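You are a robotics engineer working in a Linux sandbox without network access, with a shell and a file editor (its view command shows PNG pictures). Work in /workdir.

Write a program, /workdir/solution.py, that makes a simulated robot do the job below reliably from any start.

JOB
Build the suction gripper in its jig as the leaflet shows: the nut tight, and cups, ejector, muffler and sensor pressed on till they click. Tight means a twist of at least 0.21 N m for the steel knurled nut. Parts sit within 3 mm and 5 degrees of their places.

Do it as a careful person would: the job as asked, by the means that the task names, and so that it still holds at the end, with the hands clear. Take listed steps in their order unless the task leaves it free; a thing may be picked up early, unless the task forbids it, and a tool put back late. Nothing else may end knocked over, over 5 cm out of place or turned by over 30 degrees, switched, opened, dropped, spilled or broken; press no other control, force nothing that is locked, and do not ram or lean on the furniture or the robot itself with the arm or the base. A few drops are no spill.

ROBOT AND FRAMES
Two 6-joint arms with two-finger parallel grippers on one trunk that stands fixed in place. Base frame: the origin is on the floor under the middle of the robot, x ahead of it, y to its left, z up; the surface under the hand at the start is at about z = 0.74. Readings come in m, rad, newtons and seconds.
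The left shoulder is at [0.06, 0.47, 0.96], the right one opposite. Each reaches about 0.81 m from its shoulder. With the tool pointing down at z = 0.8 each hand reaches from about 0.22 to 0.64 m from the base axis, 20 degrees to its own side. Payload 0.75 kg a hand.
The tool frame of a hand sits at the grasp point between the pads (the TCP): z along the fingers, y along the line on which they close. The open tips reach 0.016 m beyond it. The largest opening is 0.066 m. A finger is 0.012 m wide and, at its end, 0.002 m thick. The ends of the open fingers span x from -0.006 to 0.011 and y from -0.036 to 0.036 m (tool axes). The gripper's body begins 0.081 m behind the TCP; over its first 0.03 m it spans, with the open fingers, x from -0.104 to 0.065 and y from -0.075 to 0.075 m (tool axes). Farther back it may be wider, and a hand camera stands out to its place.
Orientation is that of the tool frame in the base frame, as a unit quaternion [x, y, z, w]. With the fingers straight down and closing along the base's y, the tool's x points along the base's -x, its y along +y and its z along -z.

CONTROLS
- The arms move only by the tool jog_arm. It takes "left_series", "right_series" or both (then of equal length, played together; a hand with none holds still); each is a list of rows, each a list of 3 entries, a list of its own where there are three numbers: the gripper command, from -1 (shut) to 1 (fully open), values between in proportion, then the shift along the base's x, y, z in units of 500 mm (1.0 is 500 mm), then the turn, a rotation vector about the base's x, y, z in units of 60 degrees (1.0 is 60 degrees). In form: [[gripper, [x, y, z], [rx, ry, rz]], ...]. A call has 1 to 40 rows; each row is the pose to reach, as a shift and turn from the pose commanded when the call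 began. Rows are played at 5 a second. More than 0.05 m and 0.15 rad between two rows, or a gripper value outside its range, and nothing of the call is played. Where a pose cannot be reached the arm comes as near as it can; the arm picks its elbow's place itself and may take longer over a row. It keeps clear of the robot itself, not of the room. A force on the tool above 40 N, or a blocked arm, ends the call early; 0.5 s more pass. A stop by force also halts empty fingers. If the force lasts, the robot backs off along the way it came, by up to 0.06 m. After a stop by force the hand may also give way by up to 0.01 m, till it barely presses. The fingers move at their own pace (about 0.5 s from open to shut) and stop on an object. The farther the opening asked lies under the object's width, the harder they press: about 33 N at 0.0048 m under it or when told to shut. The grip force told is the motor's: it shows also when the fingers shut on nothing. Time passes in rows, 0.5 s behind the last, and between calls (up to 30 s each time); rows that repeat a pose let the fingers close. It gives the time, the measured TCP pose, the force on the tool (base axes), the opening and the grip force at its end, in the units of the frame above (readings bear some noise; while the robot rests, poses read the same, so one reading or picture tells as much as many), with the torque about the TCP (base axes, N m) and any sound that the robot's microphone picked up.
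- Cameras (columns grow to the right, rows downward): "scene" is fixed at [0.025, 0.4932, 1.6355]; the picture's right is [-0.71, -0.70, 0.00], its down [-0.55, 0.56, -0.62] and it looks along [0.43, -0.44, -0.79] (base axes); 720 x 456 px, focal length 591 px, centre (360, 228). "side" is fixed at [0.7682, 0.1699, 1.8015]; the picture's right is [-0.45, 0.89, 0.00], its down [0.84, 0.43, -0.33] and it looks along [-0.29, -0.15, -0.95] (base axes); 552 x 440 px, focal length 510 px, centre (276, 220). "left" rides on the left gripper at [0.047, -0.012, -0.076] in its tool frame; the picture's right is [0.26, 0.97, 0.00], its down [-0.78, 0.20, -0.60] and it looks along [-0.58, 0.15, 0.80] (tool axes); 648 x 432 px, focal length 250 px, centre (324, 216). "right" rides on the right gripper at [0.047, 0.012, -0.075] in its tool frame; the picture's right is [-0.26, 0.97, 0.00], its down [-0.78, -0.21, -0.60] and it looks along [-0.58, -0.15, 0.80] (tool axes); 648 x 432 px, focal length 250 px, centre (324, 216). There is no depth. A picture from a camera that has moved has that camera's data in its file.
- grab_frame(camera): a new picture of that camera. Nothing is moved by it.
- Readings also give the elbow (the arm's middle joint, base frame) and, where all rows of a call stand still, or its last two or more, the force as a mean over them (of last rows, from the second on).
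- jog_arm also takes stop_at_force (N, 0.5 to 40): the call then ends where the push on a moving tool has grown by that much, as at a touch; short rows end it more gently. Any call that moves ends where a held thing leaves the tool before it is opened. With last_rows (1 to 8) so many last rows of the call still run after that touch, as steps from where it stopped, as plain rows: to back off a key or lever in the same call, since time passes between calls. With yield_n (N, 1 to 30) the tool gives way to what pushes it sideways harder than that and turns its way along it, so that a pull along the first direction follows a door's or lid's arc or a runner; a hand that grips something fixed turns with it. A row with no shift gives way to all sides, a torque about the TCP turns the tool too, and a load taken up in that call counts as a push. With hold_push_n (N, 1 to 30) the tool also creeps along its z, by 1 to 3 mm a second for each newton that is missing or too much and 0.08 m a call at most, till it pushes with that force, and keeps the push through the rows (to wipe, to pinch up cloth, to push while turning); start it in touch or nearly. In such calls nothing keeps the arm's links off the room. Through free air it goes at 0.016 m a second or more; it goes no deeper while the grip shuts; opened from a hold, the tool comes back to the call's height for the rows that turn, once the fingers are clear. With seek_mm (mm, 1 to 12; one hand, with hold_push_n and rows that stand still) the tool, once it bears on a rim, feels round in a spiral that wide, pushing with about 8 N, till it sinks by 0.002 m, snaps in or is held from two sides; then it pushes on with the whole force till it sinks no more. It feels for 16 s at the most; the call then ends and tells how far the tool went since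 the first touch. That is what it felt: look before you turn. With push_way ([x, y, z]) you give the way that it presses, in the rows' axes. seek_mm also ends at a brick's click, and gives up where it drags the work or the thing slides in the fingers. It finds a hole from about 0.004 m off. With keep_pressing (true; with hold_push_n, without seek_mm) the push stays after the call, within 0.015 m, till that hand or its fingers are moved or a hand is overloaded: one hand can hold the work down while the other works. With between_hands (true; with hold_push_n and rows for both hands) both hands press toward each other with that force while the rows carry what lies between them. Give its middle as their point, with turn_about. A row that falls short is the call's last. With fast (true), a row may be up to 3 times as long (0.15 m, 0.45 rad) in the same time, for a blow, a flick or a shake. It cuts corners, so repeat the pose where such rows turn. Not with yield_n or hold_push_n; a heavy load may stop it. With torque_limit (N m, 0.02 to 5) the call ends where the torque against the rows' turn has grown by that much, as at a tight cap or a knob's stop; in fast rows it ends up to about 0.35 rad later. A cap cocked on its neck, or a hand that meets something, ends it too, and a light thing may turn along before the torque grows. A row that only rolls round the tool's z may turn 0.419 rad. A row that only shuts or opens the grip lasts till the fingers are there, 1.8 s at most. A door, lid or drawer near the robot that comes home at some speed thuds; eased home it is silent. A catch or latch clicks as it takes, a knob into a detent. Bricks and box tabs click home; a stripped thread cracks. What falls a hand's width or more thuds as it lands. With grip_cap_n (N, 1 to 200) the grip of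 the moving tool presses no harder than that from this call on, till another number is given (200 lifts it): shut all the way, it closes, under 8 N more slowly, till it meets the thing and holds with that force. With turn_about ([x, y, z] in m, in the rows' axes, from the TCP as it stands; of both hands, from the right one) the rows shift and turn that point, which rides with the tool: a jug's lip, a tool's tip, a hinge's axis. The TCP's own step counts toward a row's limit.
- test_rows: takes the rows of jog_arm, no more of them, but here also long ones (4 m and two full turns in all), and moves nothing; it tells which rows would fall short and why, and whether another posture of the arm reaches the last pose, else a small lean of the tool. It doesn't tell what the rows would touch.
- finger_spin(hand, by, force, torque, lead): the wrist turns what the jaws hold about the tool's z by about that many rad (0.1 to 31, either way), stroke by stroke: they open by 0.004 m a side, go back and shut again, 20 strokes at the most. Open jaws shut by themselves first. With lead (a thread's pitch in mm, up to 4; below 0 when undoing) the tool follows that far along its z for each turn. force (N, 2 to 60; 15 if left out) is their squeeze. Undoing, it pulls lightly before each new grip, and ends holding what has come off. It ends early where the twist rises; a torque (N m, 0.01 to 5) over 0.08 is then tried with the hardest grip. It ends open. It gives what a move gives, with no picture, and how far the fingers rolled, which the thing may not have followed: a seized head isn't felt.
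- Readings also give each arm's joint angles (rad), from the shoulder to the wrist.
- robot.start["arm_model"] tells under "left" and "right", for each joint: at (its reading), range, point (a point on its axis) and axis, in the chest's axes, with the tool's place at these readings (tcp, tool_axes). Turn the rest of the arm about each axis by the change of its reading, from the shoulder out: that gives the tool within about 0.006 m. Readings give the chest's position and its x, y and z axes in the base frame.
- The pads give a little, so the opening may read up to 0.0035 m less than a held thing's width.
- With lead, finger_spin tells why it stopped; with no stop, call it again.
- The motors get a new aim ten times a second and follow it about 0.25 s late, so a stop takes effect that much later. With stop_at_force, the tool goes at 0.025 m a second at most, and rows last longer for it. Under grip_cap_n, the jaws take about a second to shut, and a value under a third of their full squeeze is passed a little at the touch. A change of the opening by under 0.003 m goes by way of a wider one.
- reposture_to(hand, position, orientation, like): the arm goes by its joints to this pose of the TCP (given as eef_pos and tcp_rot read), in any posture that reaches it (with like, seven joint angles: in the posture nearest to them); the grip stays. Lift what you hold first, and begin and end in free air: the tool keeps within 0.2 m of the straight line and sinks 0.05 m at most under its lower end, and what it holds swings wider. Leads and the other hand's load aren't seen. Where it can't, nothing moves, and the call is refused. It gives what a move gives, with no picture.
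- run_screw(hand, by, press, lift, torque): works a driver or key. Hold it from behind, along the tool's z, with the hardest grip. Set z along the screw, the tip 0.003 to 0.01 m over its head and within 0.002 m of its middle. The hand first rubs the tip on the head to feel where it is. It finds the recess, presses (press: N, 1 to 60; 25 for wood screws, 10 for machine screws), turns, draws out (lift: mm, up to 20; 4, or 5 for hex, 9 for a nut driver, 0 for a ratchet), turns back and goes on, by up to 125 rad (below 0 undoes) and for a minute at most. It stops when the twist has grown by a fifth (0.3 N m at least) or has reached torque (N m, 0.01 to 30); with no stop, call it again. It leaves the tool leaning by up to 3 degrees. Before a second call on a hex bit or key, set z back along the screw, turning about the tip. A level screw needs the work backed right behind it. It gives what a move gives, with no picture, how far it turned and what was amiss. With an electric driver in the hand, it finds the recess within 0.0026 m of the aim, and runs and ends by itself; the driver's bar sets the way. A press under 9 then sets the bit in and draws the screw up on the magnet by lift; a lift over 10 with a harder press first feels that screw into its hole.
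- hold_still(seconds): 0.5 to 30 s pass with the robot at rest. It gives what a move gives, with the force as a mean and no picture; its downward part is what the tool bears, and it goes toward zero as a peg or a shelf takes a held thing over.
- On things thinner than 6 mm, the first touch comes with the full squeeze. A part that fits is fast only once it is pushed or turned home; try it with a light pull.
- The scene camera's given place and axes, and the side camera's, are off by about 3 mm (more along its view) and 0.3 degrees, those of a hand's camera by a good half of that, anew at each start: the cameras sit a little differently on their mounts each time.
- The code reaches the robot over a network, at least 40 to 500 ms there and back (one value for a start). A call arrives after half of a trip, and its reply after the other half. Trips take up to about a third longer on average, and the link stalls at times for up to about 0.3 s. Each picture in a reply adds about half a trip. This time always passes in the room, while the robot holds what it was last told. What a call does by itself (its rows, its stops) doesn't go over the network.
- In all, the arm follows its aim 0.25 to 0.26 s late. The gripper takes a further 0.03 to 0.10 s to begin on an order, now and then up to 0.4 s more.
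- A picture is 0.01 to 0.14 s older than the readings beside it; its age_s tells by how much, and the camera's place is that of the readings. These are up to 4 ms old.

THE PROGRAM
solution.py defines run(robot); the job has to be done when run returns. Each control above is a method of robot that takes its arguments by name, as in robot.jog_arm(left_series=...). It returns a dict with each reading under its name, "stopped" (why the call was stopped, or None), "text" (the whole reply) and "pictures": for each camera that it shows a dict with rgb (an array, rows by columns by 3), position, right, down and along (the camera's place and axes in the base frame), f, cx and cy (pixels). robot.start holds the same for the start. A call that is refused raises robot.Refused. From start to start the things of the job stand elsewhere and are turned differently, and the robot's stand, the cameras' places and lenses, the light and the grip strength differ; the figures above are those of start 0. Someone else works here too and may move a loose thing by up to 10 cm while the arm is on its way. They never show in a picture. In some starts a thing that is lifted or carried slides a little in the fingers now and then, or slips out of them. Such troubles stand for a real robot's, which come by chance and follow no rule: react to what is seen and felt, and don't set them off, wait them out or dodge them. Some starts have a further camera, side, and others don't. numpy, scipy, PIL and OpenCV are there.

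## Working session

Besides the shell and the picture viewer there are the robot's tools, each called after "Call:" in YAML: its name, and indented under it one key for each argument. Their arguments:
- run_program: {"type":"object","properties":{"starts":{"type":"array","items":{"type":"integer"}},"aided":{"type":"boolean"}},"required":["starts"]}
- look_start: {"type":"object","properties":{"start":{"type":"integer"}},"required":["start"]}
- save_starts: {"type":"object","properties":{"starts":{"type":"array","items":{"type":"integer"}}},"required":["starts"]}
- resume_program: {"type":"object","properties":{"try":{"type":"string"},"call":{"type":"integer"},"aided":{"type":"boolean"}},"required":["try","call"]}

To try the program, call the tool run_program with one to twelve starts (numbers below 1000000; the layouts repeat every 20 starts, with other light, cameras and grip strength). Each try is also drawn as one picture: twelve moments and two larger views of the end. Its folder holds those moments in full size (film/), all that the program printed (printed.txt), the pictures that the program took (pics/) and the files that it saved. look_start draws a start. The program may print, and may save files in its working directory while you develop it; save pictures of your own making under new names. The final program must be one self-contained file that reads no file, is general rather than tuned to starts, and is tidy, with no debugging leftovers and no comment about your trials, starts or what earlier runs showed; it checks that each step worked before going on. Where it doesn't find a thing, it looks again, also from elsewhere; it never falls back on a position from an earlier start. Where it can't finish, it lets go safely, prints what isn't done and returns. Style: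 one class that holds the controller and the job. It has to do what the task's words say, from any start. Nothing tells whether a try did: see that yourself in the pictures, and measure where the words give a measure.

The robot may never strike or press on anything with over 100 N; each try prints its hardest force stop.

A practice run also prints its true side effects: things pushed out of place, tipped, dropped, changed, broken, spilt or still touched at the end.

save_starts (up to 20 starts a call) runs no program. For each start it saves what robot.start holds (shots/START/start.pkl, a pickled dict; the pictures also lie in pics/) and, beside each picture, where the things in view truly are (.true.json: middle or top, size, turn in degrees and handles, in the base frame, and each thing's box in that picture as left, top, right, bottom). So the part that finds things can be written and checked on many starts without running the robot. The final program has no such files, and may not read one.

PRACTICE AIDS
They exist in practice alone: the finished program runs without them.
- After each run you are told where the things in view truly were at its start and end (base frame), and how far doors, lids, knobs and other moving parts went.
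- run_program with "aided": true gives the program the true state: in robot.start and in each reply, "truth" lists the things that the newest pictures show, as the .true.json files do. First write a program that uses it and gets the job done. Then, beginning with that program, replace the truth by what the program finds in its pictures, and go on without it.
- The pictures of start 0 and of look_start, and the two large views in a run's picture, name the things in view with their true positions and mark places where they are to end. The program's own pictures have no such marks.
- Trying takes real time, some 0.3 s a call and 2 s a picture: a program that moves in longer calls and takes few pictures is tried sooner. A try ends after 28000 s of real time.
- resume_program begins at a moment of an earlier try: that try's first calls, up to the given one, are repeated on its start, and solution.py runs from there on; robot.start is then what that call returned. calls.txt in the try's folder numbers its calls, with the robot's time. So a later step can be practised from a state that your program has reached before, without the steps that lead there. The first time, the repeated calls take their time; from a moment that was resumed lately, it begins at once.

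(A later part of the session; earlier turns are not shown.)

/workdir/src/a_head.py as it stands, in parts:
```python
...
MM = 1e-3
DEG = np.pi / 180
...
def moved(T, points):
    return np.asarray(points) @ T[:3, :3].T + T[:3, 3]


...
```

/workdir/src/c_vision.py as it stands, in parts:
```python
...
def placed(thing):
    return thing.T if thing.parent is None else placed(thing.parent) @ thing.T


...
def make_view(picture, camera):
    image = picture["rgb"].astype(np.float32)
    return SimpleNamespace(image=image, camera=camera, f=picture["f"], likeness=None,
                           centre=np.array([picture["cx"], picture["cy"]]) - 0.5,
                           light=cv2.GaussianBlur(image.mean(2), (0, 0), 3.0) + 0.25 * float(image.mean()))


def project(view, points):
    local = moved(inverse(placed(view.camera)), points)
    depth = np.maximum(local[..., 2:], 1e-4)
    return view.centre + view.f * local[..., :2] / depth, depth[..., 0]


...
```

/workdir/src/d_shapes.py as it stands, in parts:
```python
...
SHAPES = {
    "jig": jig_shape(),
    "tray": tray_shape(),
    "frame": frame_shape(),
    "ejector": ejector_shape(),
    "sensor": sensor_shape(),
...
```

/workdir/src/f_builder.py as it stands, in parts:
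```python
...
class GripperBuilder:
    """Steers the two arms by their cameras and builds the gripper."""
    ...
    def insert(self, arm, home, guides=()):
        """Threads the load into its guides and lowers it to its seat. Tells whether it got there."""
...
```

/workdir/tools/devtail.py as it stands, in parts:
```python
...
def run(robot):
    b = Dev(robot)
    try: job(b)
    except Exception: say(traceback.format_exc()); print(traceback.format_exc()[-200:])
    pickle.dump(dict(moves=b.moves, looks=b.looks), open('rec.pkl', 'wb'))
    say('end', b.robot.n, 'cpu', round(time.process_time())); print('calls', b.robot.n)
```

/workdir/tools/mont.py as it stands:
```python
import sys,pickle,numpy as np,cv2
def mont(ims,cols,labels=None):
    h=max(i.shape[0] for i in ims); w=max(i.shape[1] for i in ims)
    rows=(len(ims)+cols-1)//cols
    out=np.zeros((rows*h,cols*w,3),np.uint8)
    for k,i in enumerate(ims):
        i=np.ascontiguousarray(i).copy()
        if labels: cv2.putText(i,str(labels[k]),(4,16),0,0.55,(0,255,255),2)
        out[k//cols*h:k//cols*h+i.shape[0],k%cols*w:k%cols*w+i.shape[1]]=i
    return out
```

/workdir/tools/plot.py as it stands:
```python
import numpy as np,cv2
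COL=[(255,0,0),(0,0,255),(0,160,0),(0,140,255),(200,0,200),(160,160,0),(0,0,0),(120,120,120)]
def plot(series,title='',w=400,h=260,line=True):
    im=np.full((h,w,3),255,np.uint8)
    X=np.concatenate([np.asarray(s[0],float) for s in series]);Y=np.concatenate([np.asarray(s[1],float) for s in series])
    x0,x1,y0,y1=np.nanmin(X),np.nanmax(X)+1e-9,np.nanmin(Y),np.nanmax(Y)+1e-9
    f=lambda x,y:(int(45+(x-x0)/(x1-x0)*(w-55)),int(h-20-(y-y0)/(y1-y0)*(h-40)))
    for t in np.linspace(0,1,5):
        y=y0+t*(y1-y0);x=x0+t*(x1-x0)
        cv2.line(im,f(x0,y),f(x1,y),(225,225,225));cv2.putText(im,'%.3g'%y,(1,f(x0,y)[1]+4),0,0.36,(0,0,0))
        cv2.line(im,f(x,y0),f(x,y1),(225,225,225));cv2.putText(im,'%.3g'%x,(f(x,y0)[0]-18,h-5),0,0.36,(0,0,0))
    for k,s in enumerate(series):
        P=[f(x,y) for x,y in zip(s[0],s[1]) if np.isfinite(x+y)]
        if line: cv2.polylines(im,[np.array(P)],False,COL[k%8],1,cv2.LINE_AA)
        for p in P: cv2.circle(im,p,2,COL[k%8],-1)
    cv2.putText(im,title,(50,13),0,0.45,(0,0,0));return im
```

```bash
cd /workdir; for s in 12 3 7; do echo == $s; grep -E "route|height|checkpoint|NOT SEEN|Error|#" runs/021_start$s/log.txt | cut -c1-200; done
```

```text
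== 12
=== checkpoint 0 38 clock 91.9 cpu 17
route right flange 6.4 final tilt [37.99 38.  ] heading [-30.    40.56] to [530.8   24.86 750.  ] cpu 0.8
      height 11.1 off [ 1.04 -1.41 11.11 -0.95  0.9   0.18] bias [array([-1.25, -4.56,  1.73, -3.85, -5.19,  0.37])]
      height 4.6 off [-0.23 -0.01  4.6   0.57  0.48  0.11] bias [array([-0.17, -3.75,  6.41, -3.1 , -7.66, -0.07])]
    if todo<=k<STOP: f(); b.todo=k+1; b.checkpoint(f'{k}')
    raise RuntimeError("insert failed")
RuntimeError: insert failed
== 3
=== checkpoint 0 38 clock 86.0 cpu 17
route left flange 4.5 final tilt [38. 38.] heading [-60.   -43.53] to [539.87  33.95 750.  ] cpu 0.4
      height 6.7 off [ 2.7  -0.88  6.69  0.01  1.82  0.01] bias [array([-1.53, -2.65, -0.52, -6.85,  1.  ,  2.4 ])]
      height 6.6 off [ 1.66 -1.04  6.6  -0.83 -3.66 -0.12] bias [array([-1.3 , -1.1 ,  1.1 , -6.64, -0.69,  3.23])]
      height 4.4 off [ 4.19  0.22  4.36  0.76 -0.06 -0.02] bias [array([-0.93, -0.57,  0.39, -6.66, -0.01,  3.91])]
    if todo<=k<STOP: f(); b.todo=k+1; b.checkpoint(f'{k}')
    raise RuntimeError("insert failed")
RuntimeError: insert failed
== 7
=== checkpoint 0 38 clock 87.3 cpu 17
route left flange 4.2 final tilt [38. 38.] heading [-60.   -43.87] to [539.49  25.59 750.  ] cpu 0.4
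       flange NOT SEEN [0.06 0.18] v1.0 moved [0. 0. 0. 0. 0. 0.] at [ 427.91 -129.    740.  ] true [ 378. -161.  767.] yaw 32.0 tilt 0 d [-49.91 -32.     0.  ]
    if todo<=k<STOP: f(); b.todo=k+1; b.checkpoint(f'{k}')
    raise RuntimeError("pick failed")
RuntimeError: pick failed
```

```bash
cd /workdir && for s in 12 3; do echo == $s; sed -n '/^route/,$p' runs/021_start$s/log.txt | cut -c1-215 | head -75; done
```

```text
== 12
route right flange 6.4 final tilt [37.99 38.  ] heading [-30.    40.56] to [530.8   24.86 750.  ] cpu 0.8
39 travel left tcp [365.27 431.93 951.07] q [-0.17 -0.18  2.15  0.01  1.16 -0.19] miss [ 1.27 -0.38  0.07] t 95.5
40 travel right tcp [ 439.65 -145.92  849.38] q [ 0.91  0.61  1.54 -0.78  0.99  1.79] miss [0.35 0.14 0.33] t 100.7
41 look right anch hand [-0.29  0.86 -0.9  -0.06  0.19  0.33] sup 0.76
       flange ok [0.63 0.92] v1.0 moved [ 0.15 -0.37 -0.06 -0.04 -0.01  0.  ] at [ 463.52 -160.46  739.94] true [ 482. -160.  767.] yaw -14.0 tilt 0 d [18.47  0.44  0.06]
42 glide right by [ 14.37 -10.31 -50.97] miss [-0.1  -0.88  1.68] qerr [-1. -3. -1.  5.  7. -2.] F [-0.6, -1.0, -1.1]
43 look right anch hand [ 0.4  -0.37  0.11 -0.08 -0.01 -0.08] sup 0.75
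       flange ok [0.65 0.89] v1.0 moved [-0.01 -0.42 -0.01 -0.01 -0.05  0.  ] at [ 463.3  -160.81  739.93] true [ 482. -160.  767.] yaw -14.0 tilt 0 d [18.71  0.78  0.07]
44 glide right by [  6.45  -3.96 -20.96] miss [-0.72 -0.21  1.24] qerr [-0. -7.  9. -1. -6.  6.] F [-3.7, -5.6, 0.5]
45 look right anch hand [ 0.03 -0.19 -0.27 -0.06  0.08  0.04] sup 0.70
       flange ok [0.6  0.87] v1.0 moved [-0.12 -0.19  0.02  0.05 -0.08  0.  ] at [ 463.1  -160.91  739.95] true [ 482. -160.  767.] yaw -14.0 tilt 0 d [18.95  0.88  0.05]
46 nudge [-0.56  0.22  1.47] -> [-0.91 -0.11  0.37] want [ 0.  3.  0. -5.  0.  3.] got [ 1.  3.  0. -3.  1.  4.]
47 jaws 0.0 -> 38.4 force 30.7
48 look right anch hand [-0.05 -0.03 -0.   -0.03  0.03  0.03] sup 0.73
       flange ok [0.61 0.85] v1.0 moved [-0.1  -0.15  0.04  0.03 -0.06 -0.  ] at [ 462.94 -160.99  739.99] true [ 482. -160.  767.] yaw -15.0 tilt 0 d [19.15  0.96  0.01]
49 glide right by [ 0.  0. 25.] miss [-1.46 -1.11 -4.41] qerr [ 0.  6.  6. -3. -5.  5.] F [-0.2, -0.5, -4.1]
50 travel right tcp [469.09 -39.98 937.14] q [ 0.77  0.5   1.42  0.13  0.56 -0.22] miss [ 1.95  0.52 -1.8 ] t 120.2
51 travel left tcp [405.31  63.75 843.23] q [-0.89  0.48  1.77  0.14  0.29 -0.12] miss [ 1.67 -0.24  2.58] t 125.0
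53 travel right tcp [469.28 -40.29 939.57] q [ 0.69  0.54  1.34  0.5   0.74 -0.85] miss [0.97 1.01 0.62] t 128.8
55 travel right tcp [469.16 -41.65 943.12] q [ 0.62  0.65  1.14  0.63  1.03 -1.22] miss [-0.51  0.01  4.17] t 132.4
57 travel left tcp [364.57 432.05 950.62] q [-0.17 -0.18  2.15  0.01  1.17 -0.18] miss [ 0.57 -0.26 -0.38] t 138.0
boss yaw in jig 11.285854547650885 true [479. -36. 926.] yaw 103.0 tilt 3 d [ 9.08  1.46 -5.89]
58 travel right tcp [527.23   7.82 835.57] q [ 0.67  1.03  0.79  0.56  0.87 -1.  ] miss [ 0.69 -0.57  0.98] t 141.2
59 look right anch hand [-0.37  0.38  0.15 -0.13 -0.24 -0.23] sup 0.71
       flange ok [0.44 0.93] v1.0 moved [-0.71 -0.13 -0.59 -1.9  -3.66 -0.  ] at [528.36  10.85 795.47] true [534.  18. 818.] yaw 91.0 tilt 3 d [ 6.84  8.86 -4.39]
60 glide right by [  4.2   16.52 -34.02] miss [-0.43 -0.75  2.64] qerr [  1. -39.  70.   1. -36. -12.] F [-13.2, -11.6, -0.7]
61 look right anch hand [-0.25  0.04  0.42 -0.   -0.07 -0.04] sup 0.66
       flange ok [0.45 0.95] v1.0 moved [-0.73 -0.25 -1.08 -1.73 -3.26 -0.  ] at [530.98  23.39 762.91] true [536.  32. 786.] yaw 91.0 tilt 2 d [ 5.1   8.41 -3.91]
62 nudge [ 0.18 -1.47  2.11] -> [1.8  0.03 7.52] want [-0.  5. -9.  6.  0. -2.] got [ -1.   1. -17.   3.   8.   3.]
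63 nudge [1.8  0.03 7.52] -> [3.05 0.72 9.66] want [-0.  8.  3.  7. -5. -9.] got [ -1.  -5.   5.   6.  -7. -11.]
64 nudge [3.05 0.72 9.66] -> [1.61 0.8  7.63] want [-0. 12.  4.  7. -1. -1.] got [-1. -1.  9.  7. -3. -1.]
65 nudge [1.61 0.8  7.63] -> [ 1.07 -0.59  2.28] want [-1. 17. -8.  1.  3. -1.] got [-2.  4.  9.  4. -6. -4.]
66 look right anch hand [ 0.24 -0.11  0.06 -0.02  0.01 -0.03] sup 0.60
       flange ok [0.38 0.94] v1.0 moved [ 0.84  0.13 -0.23  1.46  0.8   0.  ] at [531.7   25.2  763.29] true [537.  32. 785.] yaw 91.0 tilt 1 d [ 3.64  5.21 -5.19]
67 nudge [0.9  0.34 2.49] -> [-0.71 -1.   -1.54] want [   1.  -85.  193.   38. -124.  -83.] got [   2.  -82.  188.   38. -128.  -80.]
68 nudge [-0.71 -1.   -1.54] -> [-0.63 -0.77 -4.22] want [ -0. -36.  84.  32. -70. -44.] got [ -0. -30.  80.  33. -69. -43.]
69 nudge [-0.63 -0.77 -4.22] -> [-0.61 -0.85 -4.05] want [ -0. -15.  26.  12. -21. -17.] got [ -0. -10.  22.   9. -18. -15.]
70 nudge [-0.61 -0.85 -4.05] -> [-0.66 -1.04 -0.47] want [-10.  -0.  -1.  43.   8. -35.] got [-11.  -1.  -2.  41.  15. -31.]
71 look right anch hand [-0.14  0.28  0.05  0.01  0.04  0.02] sup 0.67
       flange ok [0.48 0.94] v1.0 moved [ 0.26  0.98 -1.38 -0.1  -4.26 -0.  ] at [529.16  22.8  758.8 ] true [534.  28. 782.] yaw 91.0 tilt 4 d [ 5.36  7.59 -3.69]
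72 nudge [-1.64 -2.07 -2.  ] -> [ 0.33 -1.05  1.02] want [  22.   46. -131. -140.   85.  141.] got [  23.   51. -143. -142.   95.  143.]
73 nudge [ 0.33 -1.05  1.02] -> [-0.19 -0.5   0.81] want [ -0.  28. -58.  -7.  42.  15.] got [ -1.  25. -52.  -6.  39.  13.]
75 look right anch hand [-0.02  0.14 -0.31 -0.02 -0.08  0.01] sup 0.73
       flange ok [0.61 0.95] v1.0 moved [-0.16  0.17 -2.16 -0.79 -2.23 -0.  ] at [532.29  25.79 761.11] true [537.  33. 785.] yaw 91.0 tilt 5 d [ 5.12  6.75 -3.11]
      height 11.1 off [ 1.04 -1.41 11.11 -0.95  0.9   0.18] bias [array([-1.25, -4.56,  1.73, -3.85, -5.19,  0.37])]
76 glide right by [-0.87 -1.62  0.16] miss [-0.47  0.46 -4.28] qerr [  1.   3.   9.   6. -13.  -7.] F [-9.0, -6.9, -5.9]
77 look right anch hand [ 0.11 -0.28  0.34  0.04 -0.01 -0.  ] sup 0.70
       flange ok [0.55 0.95] v1.0 moved [-0.1   0.17 -1.94 -0.86 -2.7  -0.  ] at [530.53  24.72 756.36] true [535.  31. 780.] yaw 91.0 tilt 4 d [ 4.47  6.55 -3.36]
78 nudge [-0.27 -0.15 -4.44] -> [-0.49  0.04 -3.22] want [  0.   1. -16.  -6.  15.   8.] got [ 1.  2. -9. -6.  8.  9.]
79 nudge [-0.49  0.04 -3.22] -> [-0.64 -0.07 -3.04] want [  1.   0. -10.  -6.  11.   4.] got [ 2. -0. -2. -7.  2.  4.]
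80 nudge [-0.64 -0.07 -3.04] -> [0.48 0.8  5.58] want [ -0.   1. -14.  -5.  12.   4.] got [ -1.   1. -31.  -5.  27.   5.]
81 nudge [0.48 0.8  5.58] -> [-0.06 -0.09  1.65] want [ 0.  5.  5. -1. -6.  3.] got [ 0.  4.  3. -3. -3.  5.]
82 look right anch hand [ 0.02  0.02 -0.15 -0.01  0.02 -0.01] sup 0.72
       flange ok [0.57 0.96] v1.0 moved [ 0.33  0.06 -2.03 -1.1  -3.46 -0.  ] at [530.85  24.32 761.94] true [536.  31. 786.] yaw 91.0 tilt 2 d [ 5.2   6.97 -2.94]
84 look right anch hand [-0.05  0.14  0.04  0.   -0.01 -0.01] sup 0.62
       flange ok [0.41 0.95] v1.0 moved [ 0.5   0.04 -1.12 -0.6  -2.27  0.  ] at [530.79  24.63 754.6 ] true [536.  31. 778.] yaw 91.0 tilt 2 d [ 4.93  6.16 -3.6 ]
      height 4.6 off [-0.23 -0.01  4.6   0.57  0.48  0.11] bias [array([-0.17, -3.75,  6.41, -3.1 , -7.66, -0.07])]
85 glide right by [-0.42 -0.08 -7.63] miss [0.32 0.66 7.7 ] qerr [ -1.  -7. -10.   0.  16.  10.] F [22.0, 16.2, -2.1]
Traceback (most recent call last):
  File "solution.py", line 1580, in run
    try: job(b)
         ~~~^^^
  File "solution.py", line 1592, in job
    step(1,lambda:b.fit(one('flange'),b.jig,(0,0,10)))
    ~~~~^^^^^^^^^^^^^^^^^^^^^^^^^^^^^^^^^^^^^^^^^^^^^^
  File "solution.py", line 1588, in step
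    if todo<=k<STOP: f(); b.todo=k+1; b.checkpoint(f'{k}')
                     ~^^
  File "solution.py", line 1592, in <lambda>
    step(1,lambda:b.fit(one('flange'),b.jig,(0,0,10)))
                  ~~~~~^^^^^^^^^^^^^^^^^^^^^^^^^^^^^^
  File "solution.py", line 1481, in fit
    raise RuntimeError("insert failed")
RuntimeError: insert failed

== 3
route left flange 4.5 final tilt [38. 38.] heading [-60.   -43.53] to [539.87  33.95 750.  ] cpu 0.4
39 travel left tcp [ 393.52 -111.47  851.61] q [-1.06  0.84  1.1  -0.02  0.54 -0.02] miss [-0.8   1.45  2.57] t 91.4
40 look left anch hand [-0.83  0.22  0.05  0.08 -0.16 -0.14] sup 0.79
       flange ok [0.63 0.7 ] v1.0 moved [ 1.28 -0.79 -0.02 -0.02 -0.01  0.  ] at [ 408.29 -138.71  739.97] true [ 399. -139.  767.] yaw 32.0 tilt 0 d [-9.3  -0.3   0.03]
41 glide left by [  9.31 -17.62 -52.35] miss [0.23 0.06 4.68] qerr [-0. -9.  2.  5.  4. -4.] F [-9.3, 16.7, 0.7]
42 look left anch hand [ 0.27 -0.72 -0.34  0.1  -0.1  -0.09] sup 0.73
       flange ok [0.57 0.71] v1.0 moved [ 2.6   0.11 -0.05 -0.07  0.02 -0.  ] at [ 409.68 -140.9   739.92] true [ 399. -139.  767.] yaw 32.0 tilt 0 d [-10.72   1.88   0.08]
43 nudge [-2.12  2.53  4.47] -> [-0.41  0.03 -1.87] want [  0.  24. -31.   4.   9.  -2.] got [  0.  27. -33.   2.  10.   0.]
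44 glide left by [  4.    -6.22 -18.44] miss [ 0.92 -1.33  2.24] qerr [ 1.  0. -6. -5. -0.  4.] F [-7.9, 12.8, 0.9]
45 look left anch hand [-0.    0.12 -0.01 -0.09 -0.01  0.02] sup 0.64
       flange ok [0.5  0.61] v1.0 moved [ 1.52 -0.06  0.06  0.03 -0.01  0.  ] at [ 410.39 -142.24  739.98] true [ 399. -140.  767.] yaw 33.0 tilt 0 d [-11.41   2.23   0.02]
46 nudge [0.09 0.31 2.02] -> [ 0.53 -0.24  3.2 ] want [ 0. -0. -1. -1.  0.  2.] got [ 0. -0. -3.  0.  0. -0.]
47 nudge [ 0.53 -0.24  3.2 ] -> [ 1.   -0.31  1.58] want [ 0.  7. -6. -2.  4.  3.] got [ 1.  5. -5. -2.  1. -0.]
48 nudge [ 1.   -0.31  1.58] -> [-0.47  0.09  1.3 ] want [ 0. -0.  0. -9.  6. 11.] got [  1.  -1.   0. -14.   7.  18.]
49 nudge [-0.47  0.09  1.3 ] -> [-0.33  0.27  1.59] want [ 0. -0. -0.  2.  1. -3.] got [ 0. -0. -1. -0.  2. -0.]
50 jaws 0.0 -> 38.7 force 26.0
51 look left anch hand [-0.05 -0.06  0.14 -0.02 -0.01  0.02] sup 0.66
       flange ok [0.51 0.58] v1.0 moved [-0.33  0.56  0.08  0.   -0.01 -0.  ] at [ 410.71 -141.68  740.06] true [ 399. -139.  767.] yaw 33.0 tilt 0 d [-11.73   2.66  -0.06]
52 glide left by [ 0.  0. 25.] miss [-0.17  1.45 -7.79] qerr [ -0.  10.   5.   8. -10.  -3.] F [3.7, -7.1, -4.2]
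53 travel left tcp [467.47  41.85 936.06] q [-0.81  0.46  1.48 -0.05  0.54  0.02] miss [ 0.19  1.95 -3.23] t 115.5
54 travel right tcp [404.38 -64.79 842.31] q [ 0.91  0.47  1.8  -0.11  0.28  0.07] miss [ 0.12 -0.36  0.78] t 120.1
56 travel left tcp [468.42  41.46 936.15] q [-0.72  0.5   1.41 -0.46  0.68  0.7 ] miss [ 0.19  0.78 -3.13] t 123.6
58 travel left tcp [468.26  40.12 939.78] q [-0.66  0.59  1.24 -0.62  0.96  1.12] miss [-1.13 -0.98  0.49] t 126.7
60 travel right tcp [ 364.76 -431.37  950.91] q [ 0.17 -0.15  2.11 -0.08  1.18  0.2 ] miss [ 0.76  1.03 -0.09] t 132.1
boss yaw in jig 5.730880005678912 true [464.  38. 928.] yaw 6.0 tilt 0 d [-5.22  1.29 -0.14]
61 travel left tcp [522.53  32.59 835.68] q [-0.91  0.87  1.09  0.66  0.81 -1.25] miss [-0.82 -1.87  0.76] t 137.7
62 look left anch hand [ 0.1   0.15  0.4  -0.17 -0.08  0.21] sup 0.74
       flange ok [0.58 0.77] v1.0 moved [ 0.11 -0.19 -0.15 -0.88 -0.16  0.  ] at [525.94  32.76 795.53] true [517.  29. 823.] yaw 90.0 tilt 0 d [-8.86 -4.25  0.48]
63 glide left by [ 14.06   0.46 -34.22] miss [-1.48 -0.01  1.49] qerr [-1. -6.  5. -8.  2.  8.] F [-11.3, 13.6, -1.3]
64 look left anch hand [-0.03 -0.15  0.   -0.    0.02  0.  ] sup 0.69
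       flange ok [0.55 0.82] v1.0 moved [ 0.02 -0.11 -0.18 -0.68 -0.11 -0.  ] at [537.8  34.  762.2] true [530.  30. 790.] yaw 90.0 tilt 1 d [-8.   -3.88  0.8 ]
65 nudge [-2.07  0.05  1.4 ] -> [ 0.87 -0.98  2.37] want [  6.   0.  -2. -11. -12.   7.] got [  6.   0.  -4. -10. -12.   7.]
66 nudge [ 0.87 -0.98  2.37] -> [-0.98  0.27 -1.09] want [-0.  4.  1. -0.  1. -1.] got [-1.  3.  3. -1.  3. -1.]
67 nudge [-0.98  0.27 -1.09] -> [-1.59 -0.61  0.19] want [-3. -0. -1. 11.  2. -9.] got [-3. -0. -3.  4.  6. -5.]
68 nudge [-1.59 -0.61  0.19] -> [-0.58 -0.65  1.29] want [-0. -0. -1.  9.  0. -5.] got [-0. -0. -2.  6.  1. -4.]
69 look left anch hand [ 0.02  0.04  0.   -0.02  0.02  0.01] sup 0.76
       flange ok [0.64 0.82] v1.0 moved [-2.47 -0.28  0.44 -0.15 -1.85  0.  ] at [536.35  33.11 762.22] true [531.  29. 789.] yaw 91.0 tilt 1 d [-4.72 -3.86 -0.21]
70 nudge [-3.53 -0.83  1.42] -> [-0.35 -1.16  0.05] want [ 14.  -0.   1. -27. -23.  22.] got [ 13.  -1.   3. -25. -26.  19.]
71 nudge [-0.35 -1.16  0.05] -> [-0.21  0.12 -0.13] want [ 0.  0. -1.  3.  5.  0.] got [ 1.  1. -2.  0.  6.  1.]
72 look left anch hand [ 0.05  0.09  0.01 -0.02  0.03  0.02] sup 0.67
       flange ok [0.52 0.82] v1.0 moved [ 0.05 -0.13 -0.21 -0.33  0.02 -0.  ] at [541.68  34.19 759.81] true [534.  30. 787.] yaw 90.0 tilt 1 d [-8.25 -4.5   0.2 ]
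73 nudge [ 1.8   0.24 -0.99] -> [0.22 0.14 1.43] want [-10.  -0.  -1.  27.  17. -21.] got [-11.  -0.  -2.  30.  19. -22.]
75 look left anch hand [-0.08 -0.04 -0.43 -0.    0.04 -0.02] sup 0.67
       flange ok [0.5  0.81] v1.0 moved [-0.21 -0.14 -0.37 -0.24  2.2   0.  ] at [542.59  33.13 756.69] true [534.  29. 784.] yaw 91.0 tilt 2 d [-9.45 -4.15  0.32]
      height 6.7 off [ 2.7  -0.88  6.69  0.01  1.82  0.01] bias [array([-1.53, -2.65, -0.52, -6.85,  1.  ,  2.4 ])]
76 glide left by [-3.98  0.79  4.48] miss [ 0.33 -0.11 -2.96] qerr [ -1.   6.   0.  11.  -5. -15.] F [6.7, -6.3, -3.5]
77 look left anch hand [-0.31 -0.03  0.38  0.03 -0.03 -0.01] sup 0.70
       flange ok [0.52 0.81] v1.0 moved [-0.63 -0.04 -0.3  -0.86  1.64  0.  ] at [539.79  33.85 757.82] true [531.  30. 785.] yaw 91.0 tilt 0 d [-8.43 -4.19  0.18]
78 nudge [-0.08 -0.09 -2.98] -> [-0.96  1.28 -1.66] want [  0.   2. -17. -22.  21.  34.] got [  1.   1. -13. -22.  20.  35.]
79 nudge [-0.96  1.28 -1.66] -> [-0.31  0.25 -0.86] want [-0. -0. -0.  5. -5. -8.] got [-0.  0. -1.  3. -3. -8.]
80 look left anch hand [ 0.02  0.03 -0.   -0.01 -0.    0.  ] sup 0.70
       flange ok [0.53 0.81] v1.0 moved [-0.53 -0.02 -0.31 -0.67  2.16  0.  ] at [539.13  34.1  759.42] true [530.  30. 787.] yaw 91.0 tilt 1 d [-9.26 -4.09  0.58]
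81 nudge [-0.74  0.15 -1.38] -> [ 0.11  0.06 -0.37] want [ 0. -0. -0.  4. -0. -6.] got [ 1. -1. -1.  1. -1.  1.]
82 look left anch hand [-0.02  0.01 -0.02  0.   -0.   -0.02] sup 0.69
       flange ok [0.51 0.81] v1.0 moved [-0.19 -0.07 -0.38 -0.41  2.43 -0.  ] at [539.85  33.9  759.85] true [531.  30. 787.] yaw 91.0 tilt 1 d [-9.08 -3.81  0.15]
84 look left anch hand [ 0.21  0.06 -0.18 -0.02  0.03  0.01] sup 0.71
       flange ok [0.51 0.8 ] v1.0 moved [-1.15  0.01 -0.75 -1.01 -0.75  0.  ] at [541.56  32.95 756.6 ] true [533.  29. 785.] yaw 91.0 tilt 2 d [-6.83 -4.3   1.46]
      height 6.6 off [ 1.66 -1.04  6.6  -0.83 -3.66 -0.12] bias [array([-1.3 , -1.1 ,  1.1 , -6.64, -0.69,  3.23])]
85 glide left by [0.88 0.48 4.9 ] miss [ 0.86  0.83 -1.01] qerr [ 1.  3.  0.  7. -1. -5.] F [-8.9, 11.0, -3.0]
86 look left anch hand [ 0.05 -0.03  0.07  0.02 -0.02 -0.01] sup 0.69
       flange ok [0.5 0.8] v1.0 moved [-1.14 -0.15 -0.72  0.12 -0.77  0.  ] at [540.42  34.41 759.7 ] true [533.  30. 788.] yaw 92.0 tilt 6 d [-7.35 -3.84  1.31]
87 nudge [ 0.54  0.46 -1.1 ] -> [-0.37 -0.18 -0.71] want [ 0. -0. -1. -6.  1. -8.] got [  0.  -1.  -2. -10.   3.  -3.]
88 look left anch hand [-0.06 -0.07  0.18  0.01 -0.02  0.03] sup 0.70
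       flange ok [0.51 0.8 ] v1.0 moved [-1.12 -0.25 -0.72  0.05 -0.79  0.  ] at [539.38  33.5  759.64] true [533.  29. 788.] yaw 92.0 tilt 6 d [-6.47 -4.16  1.36]
90 look left anch hand [-0.01 -0.02 -0.27 -0.02  0.04  0.  ] sup 0.65
       flange ok [0.41 0.8 ] v1.0 moved [-0.38  0.12 -0.29  0.35  0.02 -0.  ] at [544.06  34.27 754.36] true [536.  30. 782.] yaw 93.0 tilt 11 d [-8.04 -3.91  0.64]
      height 4.4 off [ 4.19  0.22  4.36  0.76 -0.06 -0.02] bias [array([-0.93, -0.57,  0.39, -6.66, -0.01,  3.91])]
91 glide left by [-4.16  0.2  -7.36] miss [4.69 0.12 8.08] qerr [  3.  -5. -13.   8.  10.   7.] F [15.3, -17.6, -4.0]
Traceback (most recent call last):
  File "solution.py", line 1580, in run
    try: job(b)
         ~~~^^^
  File "solution.py", line 1592, in job
    step(1,lambda:b.fit(one('flange'),b.jig,(0,0,10)))
    ~~~~^^^^^^^^^^^^^^^^^^^^^^^^^^^^^^^^^^^^^^^^^^^^^^
```

```bash
cd /workdir && cat > tools/show.py <<'EOF'
import sys,cv2,numpy as np
sys.path.insert(0,'/workdir/tools')
from mont import mont
# show.py run n1 n2 ... [crop=x0,y0,x1,y1] [cols=2] [zoom=1]
opt=dict(a.split('=') for a in sys.argv[1:] if '=' in a); ims=[];labs=[]; run=None
for a in sys.argv[1:]:
    if '=' in a: continue
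    if not a.isdigit(): run=a; continue
    im=cv2.imread(f'/workdir/runs/{run}/o_{int(a):04d}.jpg')
    if 'crop' in opt: x0,y0,x1,y1=map(int,opt['crop'].split(',')); im=im[y0:y1,x0:x1]
    z=float(opt.get('zoom',1)); im=cv2.resize(im,None,fx=z,fy=z,interpolation=cv2.INTER_CUBIC if z>1 else cv2.INTER_AREA)
    ims.append(im); labs.append(run[4:]+' '+a)
cv2.imwrite('/workdir/v/a.png',mont(ims,int(opt.get('cols',2)),labs))
EOF
python3 tools/show.py 021_start3 51 69 90 021_start12 48 61 84 crop=290,180,690,560 cols=3 zoom=1.3
```

```text
(no output)
```

View /workdir/v/a.png

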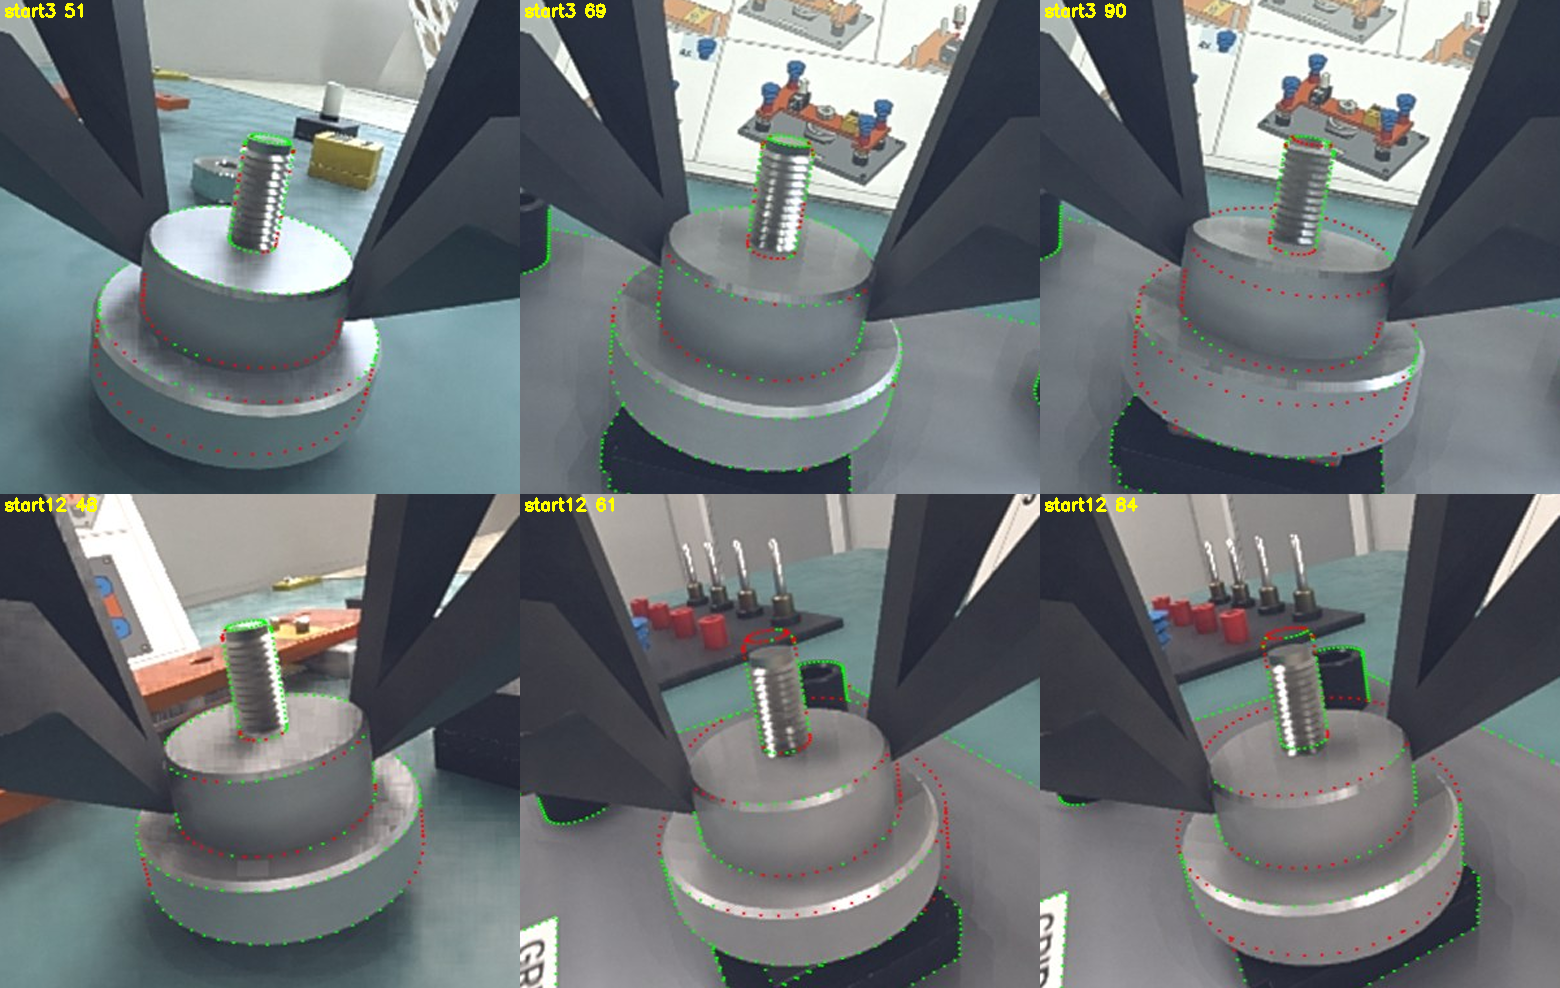

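```bash
cd /workdir && cat tools/dimfit.py; ls runs/021_start3/pics | head -5; ls runs/*/pre_* | wc -l; du -sh runs
```

```text
exec(open('/workdir/tools/dev.py').read())
MOUNT={}
def mount(h,start=0):
    if h not in MOUNT:
        Ts=[]
        for s in range(20):
            S=pickle.load(open(f'/workdir/shots/{s}/start.pkl','rb'))
            Ts.append(inverse(pose(S[h+'_eef_pos'],Rotation.from_quat(S[h+'_tcp_rot']).as_matrix()))@cam_pose(S['pictures'][h]))
        Ts=np.array(Ts); MOUNT[h]=pose(Ts[:,:3,3].mean(0),Rotation.from_matrix(Ts[:,:3,:3]).mean().as_matrix()); MOUNT[h+'sd']=Ts[:,:3,3].std(0)
    return MOUNT[h]
def hand_view(l,cov=None):
    h=l['cam']; M=mount(h)
    hand=body(fingers(l[h+'_opening']),cam_pose(l['pic'])@inverse(M),spread(6,2.5) if cov is None else cov)
    cam=body([],M,None,hand); v=make_view(l['pic'],cam); v.hand=hand; v.T0=hand.T.copy(); v.l=l
    return v
def dimfit(builders,P,views,things,free_things,fixed=(),its=6,sig=2.0,doubts=(1.2,1.0,0.8,0.7,0.7,0.7,0.7,0.7,0.7),others=()):
    """builders: name->func(P); things: name->body; views have .hand free"""
    names=[k for k in P if k not in fixed]; P0=dict(P); pri=[b.T.copy() for b in free_things]
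    def raw(v,PP,shapes):
        eye=placed(v.camera)[:3,3]; out=[]
        for n,t in things.items():
            le=moved(inverse(placed(t)),eye)
            for part in shapes[n]:
                out.append(part.points)
                if part.lathe is not None: out.append(outline(part.lathe,le)[0])
        return out
    for it in range(its):
        shapes={n:builders[t.name](P) for n,t in things.items()}
        for n,t in things.items(): t.shape=shapes[n]
        var={}
        for k in names:
            Q=dict(P);Q[k]+=1e-3; cache={t.name:None for t in things.values()}; cache={n:builders[n](Q) for n in cache}; var[k]={n:cache[t.name] for n,t in things.items()}
        nv=len(views);nf=len(free_things);N=len(names)+6*nv+6*nf
        H=np.zeros((N,N));g=np.zeros(N)
        for i,k in enumerate(names): H[i,i]+=1/sig**2; g[i]+=(P0[k]-P[k])/sig**2
        for j,(b,T) in enumerate(list(zip([v.hand for v in views],[v.T0 for v in views]))+list(zip(free_things,pri))):
            s=slice(len(names)+6*j,len(names)+6*j+6); I=prior_information([b]); H[s,s]+=I; g[s]+=I@twist_between(b.T,T)
        for j,v in enumerate(views):
            B=list(things.values()); e=visible_edges(v,B,[v.hand]+list(others)); v.e=e
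            if len(e.points)==0: continue
            base=raw(v,P,shapes); allp=np.vstack(base)
            own=np.concatenate([np.full(sum(len(p.points)+(len(outline(p.lathe,moved(inverse(placed(t)),placed(v.camera)[:3,3]))[0]) if p.lathe is not None else 0) for p in t.shape),k) for k,t in enumerate(B)])
            from scipy.spatial import cKDTree
            idx=cKDTree(np.c_[allp,own]).query(np.c_[e.points,e.owner])[1]
            pts,px,nm,_=edge_pixels(v,e); d=doubts[it]
            off,st=nearest_edges(v,e,px,nm,np.full(len(px),d+0.6)); clear=st**2/(st**2+0.035**2)
            w=e.weight*clear/(1+(off/d)**2); e.match=clear*np.exp(-0.5*(off/0.9)**2); e.offset=off
            J=np.zeros((len(px),N)); Jp=np.einsum('nk,nkj->nj',nm,pixel_jacobian(v,e,pts,[v.hand]+free_things))
            J[:,len(names)+6*j:len(names)+6*j+6]=Jp[:,:6]; J[:,len(names)+6*nv:]=Jp[:,6:]
            for i,k in enumerate(names):
                alt=raw(v,P,var[k]); dp=np.vstack([(a-b if a.shape==b.shape else b*0) for a,b in zip(alt,base)])[idx]
                e2=SimpleNamespace(**vars(e)); e2.points=e.points+dp
                J[:,i]=np.sum((edge_pixels(v,e2)[1]-px)*nm,1)/1e-3
            H+=J.T@(J*w[:,None]); g+=J.T@(w*off)
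        x=np.linalg.solve(H,g); sd=np.sqrt(np.diag(np.linalg.inv(H)))
        for i,k in enumerate(names): P[k]+=x[i]
        for j,b in enumerate([v.hand for v in views]+free_things): b.T=b.T@twist_pose(x[len(names)+6*j:len(names)+6*j+6])
    print(' '.join(f'{k}={P[k]:.2f}({sd[i]:.2f})' for i,k in enumerate(names)))
    for n,t in things.items(): t.shape=builders[t.name](P)
    return P
000_left.json
000_left.png
000_right.json
000_right.png
000_scene.json
311
898M	runs
```

```bash
cd /workdir && cat > tools/pre.py <<'EOF'
exec(open('/workdir/tools/dev.py').read())
exec(compile(open('/workdir/src/f_builder.py').read(),'f','exec'))
U6 = np.array([MM] * 3 + [DEG] * 3)
def load(run,n,reshape=True):
    "builder, arm, things, view as they were just before look n"
    p=pickle.load(open(f'/workdir/runs/{run}/pre_{n}.pkl','rb'))
    b=GripperBuilder.__new__(GripperBuilder); b.__dict__.update(p['state'])
    if reshape:
        for t in b.things: t.shape=SHAPES[t.name]
    arm=getattr(b,p['side']); return b,arm,[b.things[k] for k in p['things']],make_view(p['pic'],arm.camera)
def raw(view,centre,w,h,zoom):
    x0=int(np.clip(centre[0]-w/2,0,view.image.shape[1]-w));y0=int(np.clip(centre[1]-h/2,0,view.image.shape[0]-h))
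    im=view.image[y0:y0+h,x0:x0+w]; im=np.clip(im*min(2.5,115/im.mean()),0,255).astype(np.uint8)[::-1,::-1,::-1]
    return cv2.resize(im,None,fx=zoom,fy=zoom,interpolation=cv2.INTER_CUBIC)
EOF
cat > /tmp/f1.py <<'EOF'
exec(open('/workdir/tools/pre.py').read())
ims=[]
for run,n in (('021_start3',51),('021_start3',62),('021_start12',48),('021_start12',59)):
    b,arm,th,view=load(run,n); c=project(view,moved(placed(th[0]),[0,0,.025]))[0]
    ims.append(raw(view,c,190,200,4))
cv2.imwrite('v/a.png',mont(ims,2))
EOF
python3 /tmp/f1.py
```

```text
(no output)
```

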